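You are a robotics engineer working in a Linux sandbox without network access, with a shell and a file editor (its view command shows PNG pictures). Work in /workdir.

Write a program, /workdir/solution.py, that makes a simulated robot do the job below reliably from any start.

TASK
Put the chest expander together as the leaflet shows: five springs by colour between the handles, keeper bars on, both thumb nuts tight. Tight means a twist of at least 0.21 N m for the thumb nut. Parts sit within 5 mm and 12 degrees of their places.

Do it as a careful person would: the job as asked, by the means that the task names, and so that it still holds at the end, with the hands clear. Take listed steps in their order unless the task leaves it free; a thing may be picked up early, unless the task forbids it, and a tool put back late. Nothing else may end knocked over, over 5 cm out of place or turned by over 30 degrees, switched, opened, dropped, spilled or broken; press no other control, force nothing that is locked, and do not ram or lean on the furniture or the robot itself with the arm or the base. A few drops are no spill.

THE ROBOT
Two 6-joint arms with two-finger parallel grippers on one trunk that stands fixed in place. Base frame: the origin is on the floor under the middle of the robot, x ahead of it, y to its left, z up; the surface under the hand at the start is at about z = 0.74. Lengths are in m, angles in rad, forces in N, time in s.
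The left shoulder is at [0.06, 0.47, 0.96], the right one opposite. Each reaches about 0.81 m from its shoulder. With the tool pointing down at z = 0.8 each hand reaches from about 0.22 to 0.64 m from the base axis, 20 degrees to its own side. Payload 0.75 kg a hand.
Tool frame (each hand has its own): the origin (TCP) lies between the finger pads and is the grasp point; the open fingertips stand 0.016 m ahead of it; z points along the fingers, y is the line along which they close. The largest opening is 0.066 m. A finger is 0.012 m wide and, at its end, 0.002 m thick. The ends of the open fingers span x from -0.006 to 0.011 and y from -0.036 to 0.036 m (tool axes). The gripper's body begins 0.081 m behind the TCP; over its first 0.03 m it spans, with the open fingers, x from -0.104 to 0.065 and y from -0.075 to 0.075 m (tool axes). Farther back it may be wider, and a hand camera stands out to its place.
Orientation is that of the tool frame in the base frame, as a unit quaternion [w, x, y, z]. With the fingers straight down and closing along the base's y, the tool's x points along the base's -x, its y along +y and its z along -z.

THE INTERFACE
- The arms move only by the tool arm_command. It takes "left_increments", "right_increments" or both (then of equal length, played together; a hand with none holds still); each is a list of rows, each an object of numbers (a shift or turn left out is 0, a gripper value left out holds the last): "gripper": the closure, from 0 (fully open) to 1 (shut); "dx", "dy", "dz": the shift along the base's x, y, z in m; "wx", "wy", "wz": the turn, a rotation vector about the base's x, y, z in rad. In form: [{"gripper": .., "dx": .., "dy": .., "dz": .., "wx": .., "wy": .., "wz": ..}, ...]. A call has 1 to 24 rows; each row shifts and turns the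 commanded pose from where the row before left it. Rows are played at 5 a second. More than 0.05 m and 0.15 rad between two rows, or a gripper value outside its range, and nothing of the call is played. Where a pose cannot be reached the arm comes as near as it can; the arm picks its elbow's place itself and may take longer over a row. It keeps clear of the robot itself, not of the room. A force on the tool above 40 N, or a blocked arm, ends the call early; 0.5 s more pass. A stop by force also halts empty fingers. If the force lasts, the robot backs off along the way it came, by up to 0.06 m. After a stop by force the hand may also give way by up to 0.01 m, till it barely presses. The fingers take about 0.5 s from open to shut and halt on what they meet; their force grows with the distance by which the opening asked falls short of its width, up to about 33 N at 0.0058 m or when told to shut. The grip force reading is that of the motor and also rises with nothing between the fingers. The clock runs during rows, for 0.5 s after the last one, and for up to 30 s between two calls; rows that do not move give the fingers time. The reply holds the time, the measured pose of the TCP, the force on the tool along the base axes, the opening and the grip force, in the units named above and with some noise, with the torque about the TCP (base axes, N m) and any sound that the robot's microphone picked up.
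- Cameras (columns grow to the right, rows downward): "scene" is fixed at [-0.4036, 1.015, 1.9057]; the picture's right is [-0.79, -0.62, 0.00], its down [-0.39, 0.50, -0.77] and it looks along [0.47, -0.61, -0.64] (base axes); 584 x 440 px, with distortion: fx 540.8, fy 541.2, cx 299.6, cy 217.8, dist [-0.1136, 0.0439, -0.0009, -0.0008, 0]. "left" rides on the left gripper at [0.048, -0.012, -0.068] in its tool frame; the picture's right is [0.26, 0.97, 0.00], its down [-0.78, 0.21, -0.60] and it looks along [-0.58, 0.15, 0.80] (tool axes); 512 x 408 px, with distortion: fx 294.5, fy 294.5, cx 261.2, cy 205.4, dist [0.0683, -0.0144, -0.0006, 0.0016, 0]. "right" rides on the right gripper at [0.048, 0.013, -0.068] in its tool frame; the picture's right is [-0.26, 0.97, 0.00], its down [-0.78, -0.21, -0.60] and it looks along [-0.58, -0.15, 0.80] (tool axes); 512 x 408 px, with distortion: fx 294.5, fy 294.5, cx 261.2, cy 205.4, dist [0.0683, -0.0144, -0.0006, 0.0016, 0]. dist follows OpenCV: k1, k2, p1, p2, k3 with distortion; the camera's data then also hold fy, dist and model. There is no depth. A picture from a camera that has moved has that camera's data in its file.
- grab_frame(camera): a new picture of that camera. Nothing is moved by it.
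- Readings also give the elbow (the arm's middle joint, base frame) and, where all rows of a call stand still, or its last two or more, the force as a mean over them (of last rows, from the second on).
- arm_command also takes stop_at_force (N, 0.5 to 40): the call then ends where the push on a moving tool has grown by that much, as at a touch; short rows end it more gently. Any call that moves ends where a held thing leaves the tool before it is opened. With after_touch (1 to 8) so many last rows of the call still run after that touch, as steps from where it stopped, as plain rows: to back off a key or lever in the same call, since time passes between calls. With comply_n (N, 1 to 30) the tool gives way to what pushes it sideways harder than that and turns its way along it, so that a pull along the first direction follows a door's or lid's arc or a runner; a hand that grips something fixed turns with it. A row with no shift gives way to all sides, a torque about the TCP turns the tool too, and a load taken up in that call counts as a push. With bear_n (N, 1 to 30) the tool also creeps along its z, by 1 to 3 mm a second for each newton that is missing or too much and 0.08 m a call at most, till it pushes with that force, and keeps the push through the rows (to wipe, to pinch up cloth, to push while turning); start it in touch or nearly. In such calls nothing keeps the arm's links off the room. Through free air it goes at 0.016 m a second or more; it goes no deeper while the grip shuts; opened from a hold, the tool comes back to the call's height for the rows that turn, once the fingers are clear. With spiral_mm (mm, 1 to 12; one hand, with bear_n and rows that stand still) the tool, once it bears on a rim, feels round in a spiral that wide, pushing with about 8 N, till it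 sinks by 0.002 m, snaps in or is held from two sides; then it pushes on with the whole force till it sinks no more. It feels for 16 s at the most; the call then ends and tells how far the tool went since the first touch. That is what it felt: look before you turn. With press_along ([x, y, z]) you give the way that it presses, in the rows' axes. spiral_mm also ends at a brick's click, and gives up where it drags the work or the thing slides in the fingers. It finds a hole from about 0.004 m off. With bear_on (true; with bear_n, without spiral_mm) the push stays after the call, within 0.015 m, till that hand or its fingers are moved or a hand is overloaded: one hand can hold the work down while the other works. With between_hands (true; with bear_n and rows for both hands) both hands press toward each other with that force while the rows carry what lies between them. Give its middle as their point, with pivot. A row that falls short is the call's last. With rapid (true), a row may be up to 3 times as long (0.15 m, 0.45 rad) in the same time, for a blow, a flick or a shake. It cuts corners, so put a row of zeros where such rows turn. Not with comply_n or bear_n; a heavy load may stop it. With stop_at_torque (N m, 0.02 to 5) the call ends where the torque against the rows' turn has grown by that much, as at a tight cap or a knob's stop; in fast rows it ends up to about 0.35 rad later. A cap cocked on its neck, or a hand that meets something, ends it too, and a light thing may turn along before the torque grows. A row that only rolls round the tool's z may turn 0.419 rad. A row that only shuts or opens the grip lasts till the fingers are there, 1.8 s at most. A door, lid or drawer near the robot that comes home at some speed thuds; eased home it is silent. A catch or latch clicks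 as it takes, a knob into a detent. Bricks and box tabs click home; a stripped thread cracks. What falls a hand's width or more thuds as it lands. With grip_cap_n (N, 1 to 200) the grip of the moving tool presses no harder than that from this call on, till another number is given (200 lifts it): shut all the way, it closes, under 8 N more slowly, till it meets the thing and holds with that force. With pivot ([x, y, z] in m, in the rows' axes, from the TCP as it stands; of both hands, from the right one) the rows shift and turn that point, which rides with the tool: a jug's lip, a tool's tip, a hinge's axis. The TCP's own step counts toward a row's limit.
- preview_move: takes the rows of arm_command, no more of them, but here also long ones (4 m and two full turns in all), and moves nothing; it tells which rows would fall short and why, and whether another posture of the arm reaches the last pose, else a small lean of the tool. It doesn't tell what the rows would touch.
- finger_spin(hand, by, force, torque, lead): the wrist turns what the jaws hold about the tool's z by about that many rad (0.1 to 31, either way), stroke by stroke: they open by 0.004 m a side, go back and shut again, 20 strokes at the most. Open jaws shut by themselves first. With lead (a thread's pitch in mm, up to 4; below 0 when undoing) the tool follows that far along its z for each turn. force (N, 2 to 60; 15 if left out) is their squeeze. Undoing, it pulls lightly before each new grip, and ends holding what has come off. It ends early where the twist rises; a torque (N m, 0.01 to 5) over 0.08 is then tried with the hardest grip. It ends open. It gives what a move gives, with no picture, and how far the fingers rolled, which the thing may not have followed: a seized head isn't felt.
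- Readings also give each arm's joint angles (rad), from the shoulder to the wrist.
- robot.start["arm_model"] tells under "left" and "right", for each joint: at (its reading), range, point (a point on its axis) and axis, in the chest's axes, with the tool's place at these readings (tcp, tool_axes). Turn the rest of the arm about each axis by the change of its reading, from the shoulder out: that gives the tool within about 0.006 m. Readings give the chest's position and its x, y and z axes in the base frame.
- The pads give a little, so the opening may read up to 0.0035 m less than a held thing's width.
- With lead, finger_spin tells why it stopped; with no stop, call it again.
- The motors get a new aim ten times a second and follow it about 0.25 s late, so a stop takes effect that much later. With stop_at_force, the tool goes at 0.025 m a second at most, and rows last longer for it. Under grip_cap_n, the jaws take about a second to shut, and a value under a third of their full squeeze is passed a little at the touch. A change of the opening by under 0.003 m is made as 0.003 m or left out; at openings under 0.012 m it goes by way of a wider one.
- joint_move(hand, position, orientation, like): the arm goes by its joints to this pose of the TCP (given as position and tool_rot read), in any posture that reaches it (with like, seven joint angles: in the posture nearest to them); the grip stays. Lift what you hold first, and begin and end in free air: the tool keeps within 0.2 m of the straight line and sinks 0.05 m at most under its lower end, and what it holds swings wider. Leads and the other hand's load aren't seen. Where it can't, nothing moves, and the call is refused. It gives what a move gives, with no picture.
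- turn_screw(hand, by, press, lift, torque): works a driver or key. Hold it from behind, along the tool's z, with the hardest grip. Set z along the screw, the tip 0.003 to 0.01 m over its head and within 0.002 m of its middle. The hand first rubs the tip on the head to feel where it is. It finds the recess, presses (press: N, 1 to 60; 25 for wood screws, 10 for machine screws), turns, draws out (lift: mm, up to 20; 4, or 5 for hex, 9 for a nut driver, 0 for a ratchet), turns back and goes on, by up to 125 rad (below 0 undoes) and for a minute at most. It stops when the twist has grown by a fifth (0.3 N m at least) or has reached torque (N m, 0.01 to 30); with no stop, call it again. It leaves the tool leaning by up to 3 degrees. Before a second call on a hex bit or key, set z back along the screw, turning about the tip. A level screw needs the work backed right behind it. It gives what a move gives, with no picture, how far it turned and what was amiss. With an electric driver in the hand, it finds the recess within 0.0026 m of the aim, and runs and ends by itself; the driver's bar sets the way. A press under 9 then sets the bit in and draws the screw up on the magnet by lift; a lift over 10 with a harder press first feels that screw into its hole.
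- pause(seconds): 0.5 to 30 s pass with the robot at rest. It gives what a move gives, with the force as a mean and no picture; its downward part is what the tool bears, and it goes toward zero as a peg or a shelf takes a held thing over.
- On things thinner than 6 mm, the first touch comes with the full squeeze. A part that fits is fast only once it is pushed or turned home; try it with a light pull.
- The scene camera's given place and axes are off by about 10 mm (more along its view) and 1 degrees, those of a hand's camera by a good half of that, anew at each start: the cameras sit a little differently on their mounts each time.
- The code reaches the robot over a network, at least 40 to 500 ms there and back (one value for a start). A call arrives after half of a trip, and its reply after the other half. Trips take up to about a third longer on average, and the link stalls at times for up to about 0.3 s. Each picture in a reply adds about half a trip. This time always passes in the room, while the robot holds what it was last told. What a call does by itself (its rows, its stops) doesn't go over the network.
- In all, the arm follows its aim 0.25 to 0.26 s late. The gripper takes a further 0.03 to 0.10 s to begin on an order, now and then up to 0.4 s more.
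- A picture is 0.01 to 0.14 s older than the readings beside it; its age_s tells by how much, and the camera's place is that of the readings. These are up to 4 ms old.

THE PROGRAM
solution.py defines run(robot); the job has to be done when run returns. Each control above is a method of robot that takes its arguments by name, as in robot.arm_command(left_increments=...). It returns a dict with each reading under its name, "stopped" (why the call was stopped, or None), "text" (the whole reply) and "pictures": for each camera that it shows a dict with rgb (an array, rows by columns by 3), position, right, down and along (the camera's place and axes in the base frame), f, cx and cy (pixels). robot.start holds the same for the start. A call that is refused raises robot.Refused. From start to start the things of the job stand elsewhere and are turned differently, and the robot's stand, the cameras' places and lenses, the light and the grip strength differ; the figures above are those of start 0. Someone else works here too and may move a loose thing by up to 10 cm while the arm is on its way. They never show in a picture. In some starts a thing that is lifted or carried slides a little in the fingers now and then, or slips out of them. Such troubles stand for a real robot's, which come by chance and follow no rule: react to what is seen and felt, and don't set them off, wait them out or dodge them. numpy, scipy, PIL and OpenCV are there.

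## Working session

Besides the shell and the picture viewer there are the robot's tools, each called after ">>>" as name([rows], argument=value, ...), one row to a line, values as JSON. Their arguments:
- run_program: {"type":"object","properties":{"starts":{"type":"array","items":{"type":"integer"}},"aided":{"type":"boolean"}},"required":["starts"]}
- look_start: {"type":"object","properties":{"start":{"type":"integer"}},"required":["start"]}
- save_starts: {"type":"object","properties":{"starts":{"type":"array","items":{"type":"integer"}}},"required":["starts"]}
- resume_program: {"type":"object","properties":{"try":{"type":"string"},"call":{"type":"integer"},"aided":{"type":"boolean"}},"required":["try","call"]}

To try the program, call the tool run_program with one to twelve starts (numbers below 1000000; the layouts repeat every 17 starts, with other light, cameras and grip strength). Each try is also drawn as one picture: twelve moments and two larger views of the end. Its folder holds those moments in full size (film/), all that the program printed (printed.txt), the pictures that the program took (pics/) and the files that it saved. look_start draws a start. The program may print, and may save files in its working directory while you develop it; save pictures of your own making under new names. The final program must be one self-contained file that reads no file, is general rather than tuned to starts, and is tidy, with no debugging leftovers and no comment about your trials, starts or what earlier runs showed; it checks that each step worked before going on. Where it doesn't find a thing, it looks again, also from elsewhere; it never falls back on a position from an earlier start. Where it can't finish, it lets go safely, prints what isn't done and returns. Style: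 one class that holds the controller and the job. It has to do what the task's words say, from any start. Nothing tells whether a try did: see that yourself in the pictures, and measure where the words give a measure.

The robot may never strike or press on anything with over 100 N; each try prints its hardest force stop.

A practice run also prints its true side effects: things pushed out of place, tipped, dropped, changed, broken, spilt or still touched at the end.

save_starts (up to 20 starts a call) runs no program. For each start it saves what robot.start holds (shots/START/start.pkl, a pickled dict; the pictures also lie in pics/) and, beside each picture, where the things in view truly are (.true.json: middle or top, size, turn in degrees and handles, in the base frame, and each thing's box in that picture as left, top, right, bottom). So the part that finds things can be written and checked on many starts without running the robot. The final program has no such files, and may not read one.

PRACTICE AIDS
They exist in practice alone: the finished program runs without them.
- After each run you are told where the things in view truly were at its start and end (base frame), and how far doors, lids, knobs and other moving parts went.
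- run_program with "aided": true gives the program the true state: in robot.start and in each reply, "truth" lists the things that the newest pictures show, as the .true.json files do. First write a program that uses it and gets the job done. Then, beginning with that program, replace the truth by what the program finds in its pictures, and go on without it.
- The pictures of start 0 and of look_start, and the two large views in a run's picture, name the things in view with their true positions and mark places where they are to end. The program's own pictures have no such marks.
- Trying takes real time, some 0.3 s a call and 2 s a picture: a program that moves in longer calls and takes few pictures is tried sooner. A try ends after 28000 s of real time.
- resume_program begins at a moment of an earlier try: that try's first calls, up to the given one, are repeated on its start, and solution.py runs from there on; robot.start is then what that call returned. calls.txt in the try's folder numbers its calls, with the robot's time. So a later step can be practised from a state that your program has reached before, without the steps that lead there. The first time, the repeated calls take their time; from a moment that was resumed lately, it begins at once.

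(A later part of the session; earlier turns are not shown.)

>>> run_program(starts=[277,279,280,281,282,284,286,287,288,290,291,292])

```text
start 277: the program ran to its end; ended at 1033 s after 595 calls; force stops 0; side effects: none; picture: runs/041_start277/film.png
truly, at the start (base frame, m): expander handle middle [0.422, 0.124, 0.756], turned -109.0 degrees; expander handle middle [0.37, 0.303, 0.764], turned 86.0 degrees; yellow expander spring middle [0.431, -0.322, 0.759], turned -6.0 degrees; blue expander spring middle [0.427, -0.27, 0.759], turned -11.0 degrees; red expander spring middle [0.418, -0.448, 0.759], turned -6.0 degrees; blue expander spring middle [0.423, -0.406, 0.759], turned -6.0 degrees; yellow expander spring middle [0.427, -0.364, 0.759], turned -6.0 degrees; keeper bar middle [0.493, 0.328, 0.752], turned -4.0 degrees; keeper bar middle [0.548, 0.324, 0.752], turned -4.0 degrees; thumb nut middle [0.339, 0.412, 0.755], turned -94.0 degrees; thumb nut middle [0.414, 0.407, 0.755], turned -94.0 degrees; expander spring board middle [0.427, -0.364, 0.749], turned -96.0 degrees; expander parts board middle [0.433, 0.333, 0.744], turned -94.0 degrees
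truly, at the end (base frame, m): expander handle middle [0.309, 0.152, 0.756], turned -92.0 degrees; expander handle middle [0.298, -0.174, 0.756], turned 88.0 degrees; yellow expander spring middle [0.431, -0.322, 0.759], turned -6.0 degrees; blue expander spring middle [0.427, -0.27, 0.759], turned -11.0 degrees; red expander spring middle [0.418, -0.448, 0.759], turned -6.0 degrees; blue expander spring middle [0.423, -0.406, 0.759], turned -6.0 degrees; yellow expander spring middle [0.427, -0.364, 0.759], turned -6.0 degrees; keeper bar middle [0.484, -0.53, 0.744], turned -91.0 degrees; keeper bar middle [0.547, 0.323, 0.752], turned -5.0 degrees; thumb nut middle [0.494, 0.37, 0.755], turned 85.0 degrees; thumb nut middle [0.371, -0.515, 0.747], turned 175.0 degrees; expander parts board middle [0.432, 0.333, 0.744], turned -95.0 degrees; expander spring board middle [0.427, -0.364, 0.749], turned -96.0 degrees; washing basket middle [0.76, 0.477, 0.785], turned 180.0 degrees; white t-shirt middle [0.772, 0.47, 0.781], its own corners (two of the hem, then the upper outer ends) [[0.776, 0.55, 0.745], [0.795, 0.47, 0.745], [0.671, 0.453, 0.745], [0.843, 0.528, 0.747]], the middle of its top edge [0.712, 0.385, 0.746], 16% lying open; expander leaflet middle [0.703, 0.003, 0.873], turned -89.0 degrees
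END KeyboardInterrupt('done')
drops 3 t 1032 wall 907

start 279: the program ran to its end; ended at 859 s after 586 calls; force stops 0; side effects: none; picture: runs/041_start279/film.png
truly, at the start (base frame, m): expander handle middle [0.459, 0.231, 0.756], turned -78.0 degrees; expander handle middle [0.369, 0.4, 0.764], turned 86.0 degrees; yellow expander spring middle [0.451, -0.236, 0.759], turned 5.0 degrees; blue expander spring middle [0.448, -0.194, 0.759], turned 5.0 degrees; red expander spring middle [0.461, -0.362, 0.759], turned 5.0 degrees; blue expander spring middle [0.458, -0.32, 0.759], turned 5.0 degrees; yellow expander spring middle [0.455, -0.278, 0.759], turned 5.0 degrees; keeper bar middle [0.491, 0.426, 0.752], turned -4.0 degrees; keeper bar middle [0.546, 0.422, 0.752], turned -4.0 degrees; thumb nut middle [0.32, 0.508, 0.755], turned 6.0 degrees; thumb nut middle [0.411, 0.504, 0.755], turned -94.0 degrees; expander spring board middle [0.455, -0.278, 0.749], turned -85.0 degrees; expander parts board middle [0.431, 0.43, 0.744], turned -94.0 degrees; expander leaflet middle [0.727, 0.131, 0.873], turned -95.0 degrees
truly, at the end (base frame, m): expander handle middle [0.308, 0.236, 0.756], turned -93.0 degrees; expander handle middle [0.295, -0.089, 0.757], turned 88.0 degrees; yellow expander spring middle [0.451, -0.236, 0.759], turned 5.0 degrees; blue expander spring middle [0.448, -0.194, 0.759], turned 5.0 degrees; red expander spring middle [0.461, -0.362, 0.759], turned 5.0 degrees; blue expander spring middle [0.458, -0.32, 0.759], turned 5.0 degrees; yellow expander spring middle [0.455, -0.278, 0.759], turned 5.0 degrees; keeper bar middle [0.479, -0.432, 0.744], turned 91.0 degrees; keeper bar middle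 [0.546, 0.422, 0.752], turned -4.0 degrees; thumb nut middle [0.494, 0.469, 0.755], turned -125.0 degrees; thumb nut middle [0.593, -0.42, 0.747], turned 174.0 degrees; expander parts board middle [0.431, 0.43, 0.744], turned -94.0 degrees; expander spring board middle [0.455, -0.278, 0.749], turned -85.0 degrees; washing basket middle [0.76, 0.577, 0.785], turned 180.0 degrees; white t-shirt middle [0.772, 0.57, 0.781], its own corners (two of the hem, then the upper outer ends) [[0.776, 0.65, 0.745], [0.795, 0.57, 0.745], [0.671, 0.553, 0.745], [0.843, 0.628, 0.747]], the middle of its top edge [0.712, 0.485, 0.746], 16% lying open; expander leaflet middle [0.727, 0.131, 0.873], turned -95.0 degrees
END KeyboardInterrupt('done')
drops 3 t 858 wall 809

start 280: the program ran to its end; ended at 773 s after 678 calls; force stops 0; side effects: none; picture: runs/041_start280/film.png
truly, at the start (base frame, m): expander handle middle [0.532, 0.216, 0.756], turned -57.0 degrees; expander handle middle [0.447, 0.396, 0.764], turned 113.0 degrees; yellow expander spring middle [0.554, -0.237, 0.759], turned 9.0 degrees; blue expander spring middle [0.547, -0.195, 0.759], turned 9.0 degrees; red expander spring middle [0.573, -0.361, 0.759], turned 9.0 degrees; blue expander spring middle [0.567, -0.32, 0.759], turned 9.0 degrees; yellow expander spring middle [0.56, -0.278, 0.759], turned 9.0 degrees; keeper bar middle [0.59, 0.43, 0.752], turned 0.0 degrees; keeper bar middle [0.645, 0.43, 0.752], turned 0.0 degrees; thumb nut middle [0.43, 0.519, 0.755], turned 127.0 degrees; thumb nut middle [0.505, 0.502, 0.755], turned -90.0 degrees; expander spring board middle [0.56, -0.278, 0.749], turned -81.0 degrees; expander parts board middle [0.53, 0.43, 0.744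], turned -90.0 degrees
truly, at the end (base frame, m): expander handle middle [0.411, 0.233, 0.756], turned -90.0 degrees; expander handle middle [0.413, -0.094, 0.756], turned 90.0 degrees; yellow expander spring middle [0.554, -0.237, 0.759], turned 9.0 degrees; blue expander spring middle [0.547, -0.195, 0.759], turned 9.0 degrees; red expander spring middle [0.573, -0.361, 0.759], turned 9.0 degrees; blue expander spring middle [0.567, -0.32, 0.759], turned 9.0 degrees; yellow expander spring middle [0.56, -0.278, 0.759], turned 9.0 degrees; keeper bar middle [0.485, -0.451, 0.744], turned -90.0 degrees; keeper bar middle [0.645, 0.43, 0.752], turned 0.0 degrees; thumb nut middle [0.599, -0.424, 0.747], turned 6.0 degrees; thumb nut middle [0.669, -0.415, 0.747], turned 159.0 degrees; expander parts board middle [0.53, 0.43, 0.744], turned -90.0 degrees; expander spring board middle [0.56, -0.278, 0.749], turned -81.0 degrees; massage ball middle [0.105, -0.735, 0.776], turned 90.0 degrees
drops 0 t 773 wall 721

start 281: the program ran to its end; ended at 1497 s after 942 calls; force stops 0; side effects: none; picture: runs/041_start281/film.png
truly, at the start (base frame, m): expander handle middle [0.489, 0.065, 0.756], turned -89.0 degrees; expander handle middle [0.412, 0.246, 0.764], turned 89.0 degrees; yellow expander spring middle [0.469, -0.375, 0.759], turned -5.0 degrees; blue expander spring middle [0.473, -0.333, 0.759], turned -5.0 degrees; red expander spring middle [0.457, -0.5, 0.759], turned -5.0 degrees; blue expander spring middle [0.461, -0.459, 0.759], turned -5.0 degrees; yellow expander spring middle [0.465, -0.417, 0.759], turned -5.0 degrees; keeper bar middle [0.532, 0.28, 0.752], turned -1.0 degrees; keeper bar middle [0.587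, 0.279, 0.752], turned -1.0 degrees; thumb nut middle [0.373, 0.353, 0.755], turned -91.0 degrees; thumb nut middle [0.448, 0.352, 0.755], turned -91.0 degrees; expander parts board middle [0.472, 0.28, 0.744], turned -91.0 degrees; expander spring board middle [0.465, -0.417, 0.749], turned -95.0 degrees
truly, at the end (base frame, m): expander handle middle [0.36, 0.1, 0.756], turned -89.0 degrees; expander handle middle [0.362, -0.226, 0.756], turned 90.0 degrees; yellow expander spring middle [0.469, -0.375, 0.759], turned -5.0 degrees; blue expander spring middle [0.473, -0.333, 0.759], turned -5.0 degrees; red expander spring middle [0.457, -0.5, 0.759], turned -5.0 degrees; blue expander spring middle [0.461, -0.459, 0.759], turned -5.0 degrees; yellow expander spring middle [0.465, -0.417, 0.759], turned -5.0 degrees; keeper bar middle [0.473, -0.573, 0.744], turned 90.0 degrees; keeper bar middle [0.587, 0.279, 0.752], turned -1.0 degrees; thumb nut middle [0.465, 0.319, 0.755], turned -104.0 degrees; thumb nut middle [0.473, -0.19, 0.747], turned -61.0 degrees; expander parts board middle [0.472, 0.28, 0.744], turned -91.0 degrees; expander spring board middle [0.465, -0.417, 0.749], turned -95.0 degrees; washing basket middle [0.81, 0.427, 0.785], turned -180.0 degrees; white t-shirt middle [0.822, 0.42, 0.781], its own corners (two of the hem, then the upper outer ends) [[0.826, 0.501, 0.745], [0.845, 0.42, 0.745], [0.721, 0.403, 0.745], [0.893, 0.479, 0.747]], the middle of its top edge [0.762, 0.335, 0.746], 16% lying open
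END KeyboardInterrupt('done')
drops 3 t 1496 wall 1282

start 282: the program ran to its end; ended at 671 s after 390 calls; force stops 0; side effects: none; picture: runs/041_start282/film.png
truly, at the start (base frame, m): expander handle middle [0.49, 0.227, 0.756], turned -83.0 degrees; expander handle middle [0.465, 0.4, 0.764], turned 95.0 degrees; yellow expander spring middle [0.541, -0.232, 0.759], turned -17.0 degrees; blue expander spring middle [0.554, -0.192, 0.759], turned -17.0 degrees; red expander spring middle [0.505, -0.353, 0.759], turned -17.0 degrees; blue expander spring middle [0.517, -0.313, 0.759], turned -17.0 degrees; yellow expander spring middle [0.529, -0.273, 0.759], turned -17.0 degrees; keeper bar middle [0.581, 0.446, 0.752], turned 5.0 degrees; keeper bar middle [0.636, 0.451, 0.752], turned 5.0 degrees; thumb nut middle [0.415, 0.502, 0.755], turned -85.0 degrees; thumb nut middle [0.484, 0.519, 0.755], turned 35.0 degrees; expander parts board middle [0.522, 0.44, 0.744], turned -85.0 degrees
truly, at the end (base frame, m): expander handle middle [0.417, 0.26, 0.756], turned -91.0 degrees; expander handle middle [0.414, -0.065, 0.756], turned 90.0 degrees; yellow expander spring middle [0.541, -0.232, 0.759], turned -17.0 degrees; blue expander spring middle [0.554, -0.192, 0.759], turned -17.0 degrees; red expander spring middle [0.505, -0.353, 0.759], turned -17.0 degrees; blue expander spring middle [0.517, -0.313, 0.759], turned -17.0 degrees; yellow expander spring middle [0.53, -0.27, 0.759], turned -18.0 degrees; keeper bar middle [0.474, -0.431, 0.744], turned -92.0 degrees; keeper bar middle [0.636, 0.451, 0.752], turned 5.0 degrees; thumb nut middle [0.461, -0.27, 0.755], turned -166.0 degrees; thumb nut middle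 [0.484, 0.519, 0.755], turned 35.0 degrees; expander spring board middle [0.529, -0.273, 0.749], turned -107.0 degrees; expander parts board middle [0.522, 0.44, 0.744], turned -85.0 degrees
END KeyboardInterrupt('done')
drops 3 t 670 wall 587

start 284: the program ran to its end; ended at 756 s after 542 calls; force stops 0; side effects: none; picture: runs/041_start284/film.png
truly, at the start (base frame, m): expander handle middle [0.415, 0.074, 0.756], turned -81.0 degrees; expander handle middle [0.376, 0.237, 0.764], turned -1.0 degrees; yellow expander spring middle [0.437, -0.373, 0.759], turned -15.0 degrees; blue expander spring middle [0.448, -0.333, 0.759], turned -15.0 degrees; red expander spring middle [0.394, -0.506, 0.759], turned 165.0 degrees; blue expander spring middle [0.415, -0.454, 0.759], turned -15.0 degrees; yellow expander spring middle [0.426, -0.414, 0.759], turned -15.0 degrees; keeper bar middle [0.499, 0.276, 0.752], turned 0.0 degrees; keeper bar middle [0.554, 0.276, 0.752], turned 0.0 degrees; thumb nut middle [0.338, 0.346, 0.755], turned -90.0 degrees; thumb nut middle [0.413, 0.347, 0.755], turned -90.0 degrees; expander spring board middle [0.426, -0.414, 0.749], turned -105.0 degrees; expander leaflet middle [0.736, -0.044, 0.873], turned -87.0 degrees; expander parts board middle [0.439, 0.275, 0.744], turned -90.0 degrees
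truly, at the end (base frame, m): expander handle middle [0.435, 0.104, 0.756], turned -90.0 degrees; expander handle middle [0.434, -0.221, 0.756], turned 90.0 degrees; yellow expander spring middle [0.437, -0.373, 0.759], turned -15.0 degrees; blue expander spring middle [0.448, -0.333, 0.759], turned -15.0 degrees; red expander spring middle [0.394, -0.506, 0.759], turned 165.0 degrees; blue expander spring middle [0.415, -0.454, 0.759], turned -15.0 degrees; yellow expander spring middle [0.426, -0.414, 0.759], turned -15.0 degrees; keeper bar middle [0.452, -0.592, 0.744], turned -90.0 degrees; keeper bar middle [0.554, 0.276, 0.752], turned 0.0 degrees; thumb nut middle [0.336, -0.572, 0.747], turned -86.0 degrees; thumb nut middle [0.462, 0.428, 0.747], turned -98.0 degrees; expander spring board middle [0.426, -0.414, 0.749], turned -105.0 degrees; expander parts board middle [0.439, 0.275, 0.744], turned -90.0 degrees
END KeyboardInterrupt('done')
drops 3 t 756 wall 691

start 286: the program ran to its end; ended at 2408 s after 1566 calls; force stops 0; side effects: none; picture: runs/041_start286/film.png
truly, at the start (base frame, m): expander handle middle [0.492, 0.22, 0.756], turned -148.0 degrees; expander handle middle [0.42, 0.395, 0.764], turned 90.0 degrees; yellow expander spring middle [0.488, -0.23, 0.759], turned -13.0 degrees; blue expander spring middle [0.497, -0.189, 0.759], turned -13.0 degrees; red expander spring middle [0.458, -0.353, 0.759], turned -13.0 degrees; blue expander spring middle [0.468, -0.312, 0.759], turned -13.0 degrees; yellow expander spring middle [0.478, -0.271, 0.759], turned -13.0 degrees; keeper bar middle [0.54, 0.43, 0.752], turned 0.0 degrees; keeper bar middle [0.604, 0.44, 0.752], turned -158.0 degrees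; thumb nut middle [0.38, 0.502, 0.755], turned -90.0 degrees; thumb nut middle [0.455, 0.502, 0.755], turned -90.0 degrees; expander parts board middle [0.48, 0.43, 0.744], turned -90.0 degrees; expander spring board middle [0.478, -0.271, 0.749], turned -103.0 degrees; expander leaflet middle [0.767, 0.103, 0.873], turned -89.0 degrees
truly, at the end (base frame, m): expander handle middle [0.397, 0.256, 0.756], turned -91.0 degrees; expander handle middle [0.389, -0.071, 0.756], turned 89.0 degrees; yellow expander spring middle [0.487, -0.23, 0.759], turned -13.0 degrees; blue expander spring middle [0.497, -0.19, 0.759], turned -13.0 degrees; red expander spring middle [0.458, -0.353, 0.759], turned -13.0 degrees; blue expander spring middle [0.468, -0.313, 0.759], turned -13.0 degrees; yellow expander spring middle [0.478, -0.27, 0.759], turned -14.0 degrees; keeper bar middle [0.483, -0.441, 0.744], turned 90.0 degrees; keeper bar middle [0.604, 0.44, 0.752], turned -158.0 degrees; thumb nut middle [0.413, 0.037, 0.753], turned -29.0 degrees; thumb nut middle [0.433, -0.402, 0.747], turned -22.0 degrees; expander parts board middle [0.48, 0.43, 0.744], turned -90.0 degrees; expander spring board middle [0.478, -0.271, 0.749], turned -103.0 degrees
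drops 3 t 2408 wall 2090

start 287: the program ran to its end; ended at 716 s after 503 calls; force stops 0; side effects: none; picture: runs/041_start287/film.png
truly, at the start (base frame, m): expander handle middle [0.435, 0.221, 0.756], turned -93.0 degrees; expander handle middle [0.428, 0.404, 0.764], turned 86.0 degrees; yellow expander spring middle [0.494, -0.235, 0.759], turned -20.0 degrees; blue expander spring middle [0.508, -0.195, 0.759], turned -20.0 degrees; red expander spring middle [0.451, -0.353, 0.759], turned -20.0 degrees; blue expander spring middle [0.466, -0.314, 0.759], turned -20.0 degrees; yellow expander spring middle [0.48, -0.274, 0.759], turned -20.0 degrees; keeper bar middle [0.55, 0.431, 0.752], turned -4.0 degrees; keeper bar middle [0.605, 0.428, 0.752], turned -4.0 degrees; thumb nut middle [0.395, 0.514, 0.755], turned -94.0 degrees; thumb nut middle [0.47, 0.509, 0.755], turned -94.0 degrees; expander spring board middle [0.48, -0.274, 0.749], turned -110.0 degrees; expander parts board middle [0.49, 0.435, 0.744], turned -94.0 degrees
truly, at the end (base frame, m): expander handle middle [0.382, 0.27, 0.756], turned -93.0 degrees; expander handle middle [0.365, -0.056, 0.756], turned 87.0 degrees; yellow expander spring middle [0.494, -0.235, 0.759], turned -20.0 degrees; blue expander spring middle [0.508, -0.195, 0.759], turned -20.0 degrees; red expander spring middle [0.451, -0.353, 0.759], turned -20.0 degrees; blue expander spring middle [0.466, -0.314, 0.759], turned -20.0 degrees; yellow expander spring middle [0.48, -0.274, 0.759], turned -20.0 degrees; keeper bar middle [0.487, -0.463, 0.744], turned 91.0 degrees; keeper bar middle [0.605, 0.428, 0.752], turned -4.0 degrees; thumb nut middle [0.469, 0.589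, 0.747], turned 142.0 degrees; thumb nut middle [0.434, -0.406, 0.747], turned 135.0 degrees; expander parts board middle [0.49, 0.435, 0.744], turned -94.0 degrees; expander spring board middle [0.48, -0.274, 0.749], turned -110.0 degrees; washing basket middle [0.81, 0.577, 0.785], turned 180.0 degrees; white t-shirt middle [0.822, 0.57, 0.781], its own corners (two of the hem, then the upper outer ends) [[0.826, 0.65, 0.745], [0.845, 0.57, 0.745], [0.721, 0.553, 0.745], [0.893, 0.628, 0.747]], the middle of its top edge [0.762, 0.485, 0.746], 16% lying open
END KeyboardInterrupt('done')
drops 3 t 716 wall 660

start 288: the program ran to its end; ended at 839 s after 596 calls; force stops 0; side effects: none; picture: runs/041_start288/film.png
truly, at the start (base frame, m): expander handle middle [0.561, 0.233, 0.756], turned -99.0 degrees; expander handle middle [0.476, 0.414, 0.764], turned 87.0 degrees; yellow expander spring middle [0.562, -0.226, 0.759], turned -12.0 degrees; blue expander spring middle [0.57, -0.185, 0.759], turned -12.0 degrees; red expander spring middle [0.536, -0.35, 0.759], turned -12.0 degrees; blue expander spring middle [0.545, -0.309, 0.759], turned -12.0 degrees; yellow expander spring middle [0.553, -0.267, 0.759], turned -12.0 degrees; keeper bar middle [0.598, 0.443, 0.752], turned -3.0 degrees; keeper bar middle [0.653, 0.44, 0.752], turned -3.0 degrees; thumb nut middle [0.434, 0.517, 0.755], turned 53.0 degrees; thumb nut middle [0.516, 0.519, 0.755], turned -93.0 degrees; expander parts board middle [0.538, 0.446, 0.744], turned -93.0 degrees; expander spring board middle [0.553, -0.267, 0.749], turned -102.0 degrees
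truly, at the end (base frame, m): expander handle middle [0.408, 0.261, 0.756], turned -90.0 degrees; expander handle middle [0.409, -0.066, 0.756], turned 90.0 degrees; yellow expander spring middle [0.562, -0.226, 0.759], turned -12.0 degrees; blue expander spring middle [0.57, -0.185, 0.759], turned -12.0 degrees; red expander spring middle [0.536, -0.35, 0.759], turned -12.0 degrees; blue expander spring middle [0.545, -0.309, 0.759], turned -12.0 degrees; yellow expander spring middle [0.553, -0.267, 0.759], turned -12.0 degrees; keeper bar middle [0.481, -0.422, 0.744], turned 90.0 degrees; keeper bar middle [0.464, 0.598, 0.744], turned 90.0 degrees; thumb nut middle [0.507, 0.482, 0.755], turned -172.0 degrees; thumb nut middle [0.613, -0.421, 0.747], turned 156.0 degrees; expander parts board middle [0.538, 0.446, 0.744], turned -93.0 degrees; expander spring board middle [0.553, -0.267, 0.749], turned -102.0 degrees; washing basket middle [0.86, 0.577, 0.785], turned 180.0 degrees; white t-shirt middle [0.872, 0.57, 0.781], its own corners (two of the hem, then the upper outer ends) [[0.876, 0.65, 0.745], [0.895, 0.57, 0.745], [0.771, 0.553, 0.745], [0.943, 0.628, 0.747]], the middle of its top edge [0.812, 0.485, 0.746], 16% lying open
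END KeyboardInterrupt('done')
drops 3 t 839 wall 790

start 290: the program ran to its end; ended at 1080 s after 790 calls; force stops 0; side effects: none; picture: runs/041_start290/film.png
truly, at the start (base frame, m): expander handle middle [0.56, 0.216, 0.756], turned -99.0 degrees; expander handle middle [0.47, 0.398, 0.764], turned 89.0 degrees; yellow expander spring middle [0.524, -0.228, 0.759], turned 0.0 degrees; blue expander spring middle [0.524, -0.186, 0.759], turned 0.0 degrees; red expander spring middle [0.524, -0.354, 0.759], turned 0.0 degrees; blue expander spring middle [0.524, -0.312, 0.759], turned 0.0 degrees; yellow expander spring middle [0.524, -0.27, 0.759], turned 0.0 degrees; keeper bar middle [0.59, 0.431, 0.752], turned -1.0 degrees; keeper bar middle [0.645, 0.43, 0.752], turned -1.0 degrees; thumb nut middle [0.444, 0.504, 0.755], turned 43.0 degrees; thumb nut middle [0.496, 0.499, 0.755], turned -58.0 degrees; expander parts board middle [0.53, 0.432, 0.744], turned -91.0 degrees; expander spring board middle [0.524, -0.27, 0.749], turned -90.0 degrees
truly, at the end (base frame, m): expander handle middle [0.409, 0.241, 0.756], turned -90.0 degrees; expander handle middle [0.408, -0.084, 0.756], turned 90.0 degrees; yellow expander spring middle [0.524, -0.228, 0.759], turned 0.0 degrees; blue expander spring middle [0.524, -0.186, 0.759], turned 0.0 degrees; red expander spring middle [0.524, -0.354, 0.759], turned 0.0 degrees; blue expander spring middle [0.524, -0.312, 0.759], turned 0.0 degrees; yellow expander spring middle [0.524, -0.27, 0.759], turned 0.0 degrees; keeper bar middle [0.478, -0.415, 0.75], turned 179.0 degrees; keeper bar middle [0.645, 0.429, 0.752], turned -1.0 degrees; thumb nut middle [0.5, 0.471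, 0.755], turned -39.0 degrees; thumb nut middle [0.595, -0.421, 0.747], turned 36.0 degrees; expander parts board middle [0.53, 0.431, 0.744], turned -91.0 degrees; expander spring board middle [0.524, -0.27, 0.749], turned -90.0 degrees; washing basket middle [0.86, 0.577, 0.785], turned -180.0 degrees; white t-shirt middle [0.872, 0.57, 0.781], its own corners (two of the hem, then the upper outer ends) [[0.876, 0.651, 0.745], [0.895, 0.57, 0.745], [0.771, 0.553, 0.745], [0.943, 0.629, 0.747]], the middle of its top edge [0.812, 0.485, 0.746], 16% lying open
END KeyboardInterrupt('done')
drops 3 t 1080 wall 1004

start 291: the program ran to its end; ended at 1539 s after 867 calls; force stops 0; side effects: none; picture: runs/041_start291/film.png
truly, at the start (base frame, m): expander handle middle [0.535, 0.179, 0.756], turned -81.0 degrees; expander handle middle [0.485, 0.354, 0.764], turned 91.0 degrees; yellow expander spring middle [0.514, -0.278, 0.759], turned 7.0 degrees; blue expander spring middle [0.509, -0.236, 0.759], turned 7.0 degrees; red expander spring middle [0.528, -0.403, 0.759], turned 7.0 degrees; blue expander spring middle [0.523, -0.361, 0.759], turned 7.0 degrees; yellow expander spring middle [0.518, -0.32, 0.759], turned 7.0 degrees; keeper bar middle [0.605, 0.391, 0.752], turned 1.0 degrees; keeper bar middle [0.66, 0.391, 0.752], turned 1.0 degrees; thumb nut middle [0.444, 0.461, 0.755], turned -89.0 degrees; thumb nut middle [0.519, 0.462, 0.755], turned -89.0 degrees
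truly, at the end (base frame, m): expander handle middle [0.412, 0.197, 0.756], turned -90.0 degrees; expander handle middle [0.413, -0.131, 0.756], turned 90.0 degrees; yellow expander spring middle [0.516, -0.277, 0.759], turned 6.0 degrees; blue expander spring middle [0.512, -0.235, 0.759], turned 6.0 degrees; red expander spring middle [0.53, -0.402, 0.759], turned 6.0 degrees; blue expander spring middle [0.525, -0.36, 0.759], turned 6.0 degrees; yellow expander spring middle [0.521, -0.319, 0.759], turned 6.0 degrees; keeper bar middle [0.484, -0.484, 0.744], turned -90.0 degrees; keeper bar middle [0.479, 0.544, 0.744], turned 89.0 degrees; thumb nut middle [0.603, -0.466, 0.747], turned 154.0 degrees; thumb nut middle [0.551, -0.196, 0.747], turned -170.0 degrees; expander parts board middle [0.545, 0.39, 0.744], turned -89.0 degrees; expander spring board middle [0.521, -0.319, 0.749], turned -84.0 degrees
drops 2 t 1539 wall 1390

start 292: the program ran to its end; ended at 625 s after 475 calls; force stops 0; side effects: none; picture: runs/041_start292/film.png
truly, at the start (base frame, m): expander handle middle [0.464, 0.078, 0.756], turned -83.0 degrees; expander handle middle [0.365, 0.246, 0.764], turned 89.0 degrees; yellow expander spring middle [0.461, -0.386, 0.759], turned -4.0 degrees; blue expander spring middle [0.464, -0.344, 0.759], turned -4.0 degrees; red expander spring middle [0.469, -0.531, 0.755], turned 171.0 degrees; blue expander spring middle [0.455, -0.469, 0.759], turned -4.0 degrees; yellow expander spring middle [0.458, -0.428, 0.759], turned -4.0 degrees; keeper bar middle [0.485, 0.28, 0.752], turned -1.0 degrees; keeper bar middle [0.54, 0.279, 0.752], turned -1.0 degrees; thumb nut middle [0.326, 0.353, 0.755],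 turned -91.0 degrees; thumb nut middle [0.401, 0.353, 0.755], turned -91.0 degrees; expander parts board middle [0.425, 0.28, 0.744], turned -91.0 degrees; expander spring board middle [0.458, -0.428, 0.749], turned -94.0 degrees; expander leaflet middle [0.72, -0.052, 0.873], turned -86.0 degrees
truly, at the end (base frame, m): expander handle middle [0.32, 0.09, 0.756], turned -91.0 degrees; expander handle middle [0.315, -0.235, 0.756], turned 89.0 degrees; yellow expander spring middle [0.461, -0.386, 0.759], turned -4.0 degrees; blue expander spring middle [0.464, -0.344, 0.759], turned -4.0 degrees; red expander spring middle [0.469, -0.531, 0.755], turned 171.0 degrees; blue expander spring middle [0.455, -0.469, 0.759], turned -4.0 degrees; yellow expander spring middle [0.458, -0.428, 0.759], turned -4.0 degrees; keeper bar middle [0.468, -0.592, 0.744], turned 91.0 degrees; keeper bar middle [0.54, 0.28, 0.752], turned -1.0 degrees; thumb nut middle [0.535, -0.279, 0.747], turned -113.0 degrees; thumb nut middle [0.401, 0.354, 0.755], turned -91.0 degrees; expander spring board middle [0.458, -0.428, 0.749], turned -94.0 degrees; expander leaflet middle [0.72, -0.052, 0.873], turned -86.0 degrees; expander parts board middle [0.425, 0.281, 0.744], turned -91.0 degrees
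END KeyboardInterrupt('done')
drops 3 t 624 wall 583
```

```bash
cd /workdir; for r in runs/041_*; do echo == $r $(tail -2 $r/log.txt|cut -c1-150); grep -n "Trouble\|STOP\|BUG\|DROP\|FOUND\|SWAP" $r/log.txt | cut -c1-200; done
```

```text
== runs/041_start277 Next: spring 3 (red spring) MARK end 595 t 1031.9
83:DROP 236 left [346.8 227.1 838.7]
84:Trouble: dropped on purpose
91:FOUND 248 thumb nut 0 [345.4 305.1 747.3   0.1   0.5   0. ]
97:DROP 263 left [348.3 160.7 837.8]
98:Trouble: dropped on purpose
105:FOUND 273 thumb nut 0.7 [ 347.5  221.6  732.7   -2.4   -0.8 -132.1]
110:Trouble: it lies another way up
114:FOUND 279 handle 0 [306.7 105.4 740.2  -0.2  -0.1 -92.4]
132:DROP 322 left [348.6   0.3 838.6]
133:Trouble: dropped on purpose
139:FOUND 334 thumb nut 3.14 [326.2  43.8 740.5   0.6  -0.4  -0. ]
152:SWAP
159:Trouble: it is not where it was
165:FOUND 379 thumb nut 0 [425.5 313.1 748.4  -0.    0.9   0. ]
234:FOUND 561 thumb nut 1.57 [493.1 368.9 749.   -0.2   0.3  62.6]
247:FOUND 595 thumb nut 0 [492.6 367.2 749.5   0.1   1.6  -0. ]
== runs/041_start279 Next: spring 3 (red spring) MARK end 586 t 858.5
83:DROP 237 left [340.2 286.7 834.8]
84:Trouble: dropped on purpose
91:FOUND 249 thumb nut 0 [332.5 373.2 748.7  -0.5   0.9   0. ]
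108:DROP 297 right [ 501.7 -242.4  843. ]
109:Trouble: dropped on purpose
116:FOUND 312 thumb nut 3.14 [ 451.9 -126.9  741.5   -0.2   -0.8    0. ]
118:SWAP
126:DROP 328 left [367.1 217.2 837.4]
127:Trouble: dropped on purpose
135:FOUND 340 thumb nut 0 [383.  313.4 738.7  -0.2  -0.5  -0. ]
214:FOUND 555 thumb nut 1.57 [491.5 475.8 744.5  -0.3   0.2  77.5]
227:FOUND 586 thumb nut 0 [491.6 475.1 751.2  -0.3   1.3  -0. ]
== runs/041_start280 Not done: fetching the right thumb nut, fetching the left thumb nut, spring 3 (red spring), spring 2 (blue spring), spring 4 (blue spring), spring 1 ( MARK end 678 t 772.9
102:SWAP
== runs/041_start281 Next: spring 3 (red spring) MARK end 942 t 1496.1
102:SWAP
110:  STOP 284 stopped in row 4 (left hand): the held thing left the tool; the commanded pose is now the measured one
111:Trouble: stopped in row 4 (left hand): the held thing left the tool; the commanded pose is now the measured one
118:FOUND 297 thumb nut 3.14 [408.  352.4 750.6   0.2  -0.3  -0. ]
135:DROP 339 left [452.8 192.8 842.9]
136:Trouble: dropped on purpose
142:FOUND 351 thumb nut 3.14 [464.   77.9 743.2   0.5  -0.9  -0. ]
163:FOUND 408 thumb nut 1.57 [467.  325.  746.9  -0.3   0.7  53.2]
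176:FOUND 436 thumb nut 0 [464.6 322.8 750.2   0.3   1.5   0. ]
181:SWAP
189:DROP 452 left [449.3 241.9 839. ]
190:Trouble: dropped on purpose
196:FOUND 464 thumb nut 0 [462.1 306.4 750.1   0.    1.6  -0. ]
223:Trouble: it lies another way up
227:SWAP
233:Trouble: it lies another way up
260:SWAP
306:FOUND 697 thumb nut 0 [453.1 307.4 750.2   0.1   1.7  -0. ]
311:SWAP
330:DROP 738 right [ 495.7 -277.7  844.6]
331:Trouble: dropped on purpose
337:FOUND 750 thumb nut 0 [ 468.3 -188.3  739.2   -0.4    0.8   -0. ]
355:  STOP 789 stopped in row 4 (right hand): the held thing left the tool; the commanded pose is now the measured one
356:Trouble: stopped in row 4 (right hand): the held thing left the tool; the commanded pose is now the measured one
362:FOUND 802 thumb nut 3.14 [ 517.2 -279.3  742.2   -0.3   -0.8   -0. ]
406:FOUND 913 thumb nut 1.57 [462.2 322.4 747.7  -0.1   0.3  53.3]
419:FOUND 942 thumb nut 0 [461.6 320.3 749.7  -0.1   2.1   0. ]
== runs/041_start282 Next: spring 3 (red spring) MARK end 390 t 670.3
84:DROP 234 left [415.7 389.  839.9]
85:Trouble: dropped on purpose
92:FOUND 246 thumb nut 0 [408.7 453.8 750.3  -0.7   1.7   0. ]
98:DROP 261 left [421.3 336.9 839.2]
99:Trouble: dropped on purpose
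104:FOUND 271 thumb nut 0 [414.2 398.7 750.5  -0.1   1.4  -0. ]
121:FOUND 307 handle 0 [484.9 174.4 741.2  -0.3  -0.6 -91.2]
150:DROP 378 right [ 444.9 -334.8  849.4]
151:Trouble: dropped on purpose
158:FOUND 390 thumb nut 0 [ 459.5 -265.2  746.7   -0.3   -0.7   -0. ]
== runs/041_start284 Next: spring 3 (red spring) MARK end 542 t 756.4
83:DROP 239 left [346.  311.  839.3]
84:Trouble: dropped on purpose
90:FOUND 251 thumb nut 0 [346.2 340.6 745.3   0.5   1.2  -0. ]
96:DROP 268 left [354.6  33.4 836.1]
97:Trouble: dropped on purpose
102:FOUND 278 thumb nut 3.14 [324.  123.7 741.9  -0.   -0.2  -0. ]
104:SWAP
150:FOUND 395 thumb nut 0 [461.2 299.8 747.3   0.6   1.   -0. ]
155:SWAP
186:DROP 470 right [ 411.4 -134.1  840.8]
187:Trouble: dropped on purpose
193:FOUND 482 thumb nut 0 [ 450.7 -220.1  736.9    0.1   -0.4   -0. ]
== runs/041_start286 Not done: fetching the left thumb nut, spring 3 (red spring), spring 2 (blue spring), spring 4 (blue spring), spring 1 (yellow spring), spring 5 (yell MARK end 1566 t 2408.0
102:SWAP
109:Trouble: it is not where it was
115:FOUND 282 thumb nut 0 [374.3 458.5 745.7  -0.5   1.1   0. ]
121:DROP 295 left [388.6 162.8 836.7]
122:Trouble: dropped on purpose
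127:FOUND 305 thumb nut 3.14 [375.5 272.4 742.7   0.2  -0.4  -0. ]
156:DROP 379 right [404.4 -76.2 835.3]
157:Trouble: dropped on purpose
166:FOUND 391 thumb nut 3.14 [ 418.6 -135.1  743.6    0.    -1.2   -0. ]
183:FOUND 423 handle 0 [379.8 -19.4 739.9   0.3   0.   91.4]
240:Trouble: a thumb nut is not to be seen
246:FOUND 587 thumb nut 1.57 [ 501.1  470.7  744.6   -0.7   -0.8 -107.6]
250:Trouble: it has been moved
255:FOUND 600 red spring 0 [ 452.7 -351.7  759.2   -0.4   -0.   166.8]
260:Trouble: it is not where it was
268:FOUND 621 thumb nut 0.7 [502.6 469.  744.1  -0.1   0.  132.8]
271:Trouble: it is not where it was
279:FOUND 640 thumb nut 1.57 [500.  471.2 748.7   0.2  -0.1  74.3]
289:FOUND 669 thumb nut 0 [499.6 468.8 747.1   0.1   1.3   0. ]
294:SWAP
313:DROP 711 right [ 432.7 -355.5  847.3]
314:Trouble: dropped on purpose
320:FOUND 723 thumb nut 1.57 [ 434.1 -271.5  739.1    0.8   -0.9   76.9]
368:FOUND 850 thumb nut 1.57 [501.2 470.2 744.8  -0.4   0.5  75.3]
381:FOUND 882 thumb nut 0 [502.8 469.4 746.8   0.2   1.6   0. ]
386:SWAP
415:Trouble: it is not where it was
430:FOUND 979 thumb nut 1.57 [ 434.2 -272.6  739.9   -0.3   -0.3 -103.9]
434:Trouble: it is not where it was
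439:FOUND 989 red spring 0 [ 453.4 -351.6  759.8   -0.2    0.4  166.8]
452:FOUND 1025 thumb nut 1.57 [ 433.8 -271.5  741.1    1.2   -1.2   77.5]
456:Trouble: it is not where it was
471:FOUND 1067 thumb nut 1.57 [ 433.8 -271.4  740.9    1.1   -1.2   77.1]
475:Trouble: it is not where it was
490:FOUND 1107 thumb nut 1.57 [ 434.3 -271.5  740.4    0.9   -1.    77.2]
494:Trouble: it is not where it was
499:FOUND 1117 red spring 0 [ 453.2 -351.7  759.9   -0.1    0.5  166.8]
508:FOUND 1141 thumb nut 1.57 [ 432.8 -271.8  743.     1.1   -1.1   77.9]
512:Trouble: it is not where it was
527:FOUND 1181 thumb nut 1.57 [ 433.7 -271.5  740.5    1.4   -1.5   77.3]
531:Trouble: it is not where it was
542:FOUND 1209 thumb nut 1.57 [ 434.4 -271.8  738.9    0.9   -1.    76.9]
557:Trouble: it has been moved
562:Trouble: it has been moved
580:Trouble: a thumb nut is not to be seen
596:Trouble: a thumb nut is not to be seen
611:Trouble: a thumb nut is not to be seen
626:Trouble: a thumb nut is not to be seen
642:Trouble: a thumb nut is not to be seen
658:Trouble: a thumb nut is not to be seen
673:Trouble: a thumb nut is not to be seen
689:Trouble: a thumb nut is not to be seen
== runs/041_start287 Next: spring 3 (red spring) MARK end 503 t 715.6
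94:DROP 270 right [ 378.7 -394.8  848.1]
95:Trouble: dropped on purpose
101:FOUND 282 thumb nut 0 [ 380.6 -368.5  742.3    0.8   -0.8   -0. ]
115:SWAP
123:DROP 322 left [469.9 458.7 842.1]
124:Trouble: dropped on purpose
130:FOUND 334 thumb nut 0 [472.4 493.  749.5  -0.1   1.5  -0. ]
136:  STOP 351 stopped in row 1 (left hand): the held thing left the tool; the commanded pose is now the measured one
137:Trouble: stopped in row 1 (left hand): the held thing left the tool; the commanded pose is now the measured one
142:FOUND 363 thumb nut 0 [473.3 492.5 748.5   0.3   1.5  -0. ]
148:DROP 377 left [461.7 384.  840.3]
149:Trouble: dropped on purpose
156:FOUND 389 thumb nut 0 [469.  456.  749.7  -0.1   1.3  -0. ]
== runs/041_start288 Next: spring 3 (red spring) MARK end 596 t 839.2
82:Trouble: the fingers do not get to it
112:DROP 314 right [ 580.7 -421.6  840.8]
113:Trouble: dropped on purpose
119:FOUND 326 thumb nut 3.14 [ 563.2 -408.6  742.8    0.    -0.4   -0. ]
132:SWAP
140:DROP 366 left [461.5  74.5 836.3]
141:Trouble: dropped on purpose
147:FOUND 378 thumb nut 0 [467.9 145.9 738.3   0.    0.4  -0. ]
153:DROP 393 left [458.1  89.9 840.2]
154:Trouble: dropped on purpose
159:FOUND 403 thumb nut 0 [463.4 136.  738.4   0.3   0.2  -0. ]
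164:Trouble: it is not where it was
168:FOUND 413 thumb nut 0 [461.5  69.  737.4   0.8   0.1  -0. ]
224:FOUND 563 thumb nut 1.57 [ 505.5  482.2  739.    -1.5   -1.5 -104.7]
230:Trouble: it has been moved
242:FOUND 596 thumb nut 0 [501.  482.3 748.8   0.    1.1  -0. ]
== runs/041_start290 Next: spring 3 (red spring) MARK end 790 t 1080.1
59:Trouble: it is not where it was
63:FOUND 167 keeper bar 0 [555.  459.  749.4   0.9  -3.  176.9]
80:  STOP 218 stopped in row 4 (right hand): the held thing left the tool; the commanded pose is now the measured one
81:Trouble: stopped in row 4 (right hand): the held thing left the tool; the commanded pose is now the measured one
87:FOUND 231 keeper bar 1.57 [407.5  63.5 739.9  -1.1   0.7 137.4]
127:DROP 345 right [ 505.2 -165.8  842.3]
128:Trouble: dropped on purpose
132:FOUND 352 thumb nut 0 [ 487.2 -193.4  815.5   50.1   46.1  -76.2]
134:SWAP
142:  STOP 365 stopped in row 4 (left hand): the held thing left the tool; the commanded pose is now the measured one
143:Trouble: stopped in row 4 (left hand): the held thing left the tool; the commanded pose is now the measured one
150:FOUND 379 thumb nut 0 [492.  496.7 751.3  -0.8   1.7   0. ]
156:  STOP 393 stopped in row 3 (left hand): the held thing left the tool; the commanded pose is now the measured one
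157:Trouble: stopped in row 3 (left hand): the held thing left the tool; the commanded pose is now the measured one
162:FOUND 404 thumb nut 3.14 [461.5 511.  751.2   0.6  -0.4   0. ]
166:Trouble: it is not where it was
170:FOUND 410 thumb nut 0 [ 483.4 -199.3  817.5   54.6   50.1  -74.5]
174:Trouble: it is not where it was
178:FOUND 416 thumb nut 0 [ 482.5 -200.3  817.7   55.7   50.9  -74.1]
183:Trouble: it is not where it was
188:FOUND 427 thumb nut 3.14 [502.5 -26.3 739.6   0.3  -1.1   0. ]
214:Trouble: it lies another way up
237:FOUND 546 thumb nut 0 [504.6 558.7 738.5  -1.   -0.2   0. ]
242:SWAP
250:DROP 559 left [498.9 506.5 841.8]
251:Trouble: dropped on purpose
257:FOUND 571 thumb nut 0 [505.6 546.8 738.1  -2.3   0.5  -0. ]
263:  STOP 584 stopped in row 1 (left hand): the held thing left the tool; the commanded pose is now the measured one
264:Trouble: stopped in row 1 (left hand): the held thing left the tool; the commanded pose is now the measured one
269:FOUND 596 thumb nut 1.57 [498.7 558.5 743.2   0.9  -1.   92.2]
290:FOUND 651 thumb nut 0 [456.9 490.2 749.1  -0.4   1.2  -0. ]
295:SWAP
303:DROP 664 left [447.5 282.9 840.8]
304:Trouble: dropped on purpose
310:FOUND 676 thumb nut 0 [451.7 365.1 750.5  -0.4   1.9   0. ]
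354:FOUND 790 thumb nut 0 [498.9 468.1 749.5   0.1   1.5  -0. ]
== runs/041_start291 Not done: fetching the left thumb nut, spring 3 (red spring), spring 2 (blue spring), spring 4 (blue spring), spring 1 (yellow spring), spring 5 (yell MARK end 867 t 1538.7
45:Trouble: it is not where it was
52:FOUND 137 handle 0 [439.3  56.  740.2   0.7  -0.  178.3]
105:DROP 271 left [447.  152.6 836.1]
106:Trouble: dropped on purpose
112:FOUND 283 thumb nut 3.14 [444.5 200.4 742.9   0.7  -0.6   0. ]
148:SWAP
167:DROP 417 right [ 581.2 -270.   841.3]
168:Trouble: dropped on purpose
174:FOUND 429 thumb nut 0 [ 548.3 -193.2  738.9   -0.6   -0.    -0. ]
231:Trouble: a thumb nut is not to be seen
237:FOUND 590 thumb nut 1.57 [479.3 429.2 745.9  -0.4   0.4  70.1]
259:FOUND 650 thumb nut 0 [477.6 424.2 748.1   0.4   1.1   0. ]
264:SWAP
294:Trouble: the fingers do not get to it
301:Trouble: the fingers do not get to it
306:FOUND 743 thumb nut 0 [ 547.5 -192.1  739.    -0.8   -0.     0. ]
311:Trouble: the fingers do not get to it
318:Trouble: the fingers do not get to it
325:Trouble: the fingers do not get to it
330:FOUND 789 thumb nut 0 [ 545.  -190.7  740.1   -0.6    0.3    0. ]
335:Trouble: the fingers do not get to it
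342:Trouble: the fingers do not get to it
349:Trouble: the fingers do not get to it
354:FOUND 837 thumb nut 0 [ 544.4 -190.7  740.2   -0.4    0.3   -0. ]
359:Trouble: the fingers do not get to it
366:Trouble: the fingers do not get to it
== runs/041_start292 Next: spring 3 (red spring) MARK end 475 t 624.5
36:  STOP 107 stopped in row 4 (left hand): the held thing left the tool; the commanded pose is now the measured one
37:Trouble: stopped in row 4 (left hand): the held thing left the tool; the commanded pose is now the measured one
43:FOUND 121 handle 0 [367.6 288.9 748.7   0.1   0.2  88.5]
60:  STOP 165 stopped in row 1 (right hand): the held thing left the tool; the commanded pose is now the measured one
61:Trouble: stopped in row 1 (right hand): the held thing left the tool; the commanded pose is now the measured one
67:FOUND 179 handle 0 [342.7  -1.6 740.8   1.5  -1.3  90.6]
108:DROP 292 left [341.5 112.6 835.8]
109:Trouble: dropped on purpose
115:FOUND 304 thumb nut 0 [336.9 187.6 745.6   0.7   1.    0. ]
121:DROP 318 left [339.3 124.2 839.4]
122:Trouble: dropped on purpose
128:FOUND 328 thumb nut 0 [338.8 168.1 740.7   2.1  -0.1  -0. ]
146:DROP 370 left [345.1 142.7 836.6]
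147:Trouble: dropped on purpose
153:FOUND 382 thumb nut 0.7 [ 344.6  168.   737.1   -1.6   -0.9 -143.5]
169:Trouble: it lies another way up
```

```bash
cd /workdir; cat x14.py; wc -l src/*.py
```

```text
   527 src/a_geom.py
   413 src/b_filter.py
   183 src/c_motion.py
   109 src/d_survey.py
   293 src/e_handle.py
   596 src/f_job.py
    11 src/x1.py
     5 src/x10.py
    13 src/x11.py
    36 src/x12.py
     7 src/x13.py
    25 src/x14.py
    12 src/x2.py
    17 src/x3.py
     5 src/x4.py
     7 src/x5.py
    38 src/x6.py
    36 src/x7.py
    17 src/x8.py
    20 src/x9.py
   101 src/z_dev.py
  2471 totalcat: x14.py: No such file or directory
```

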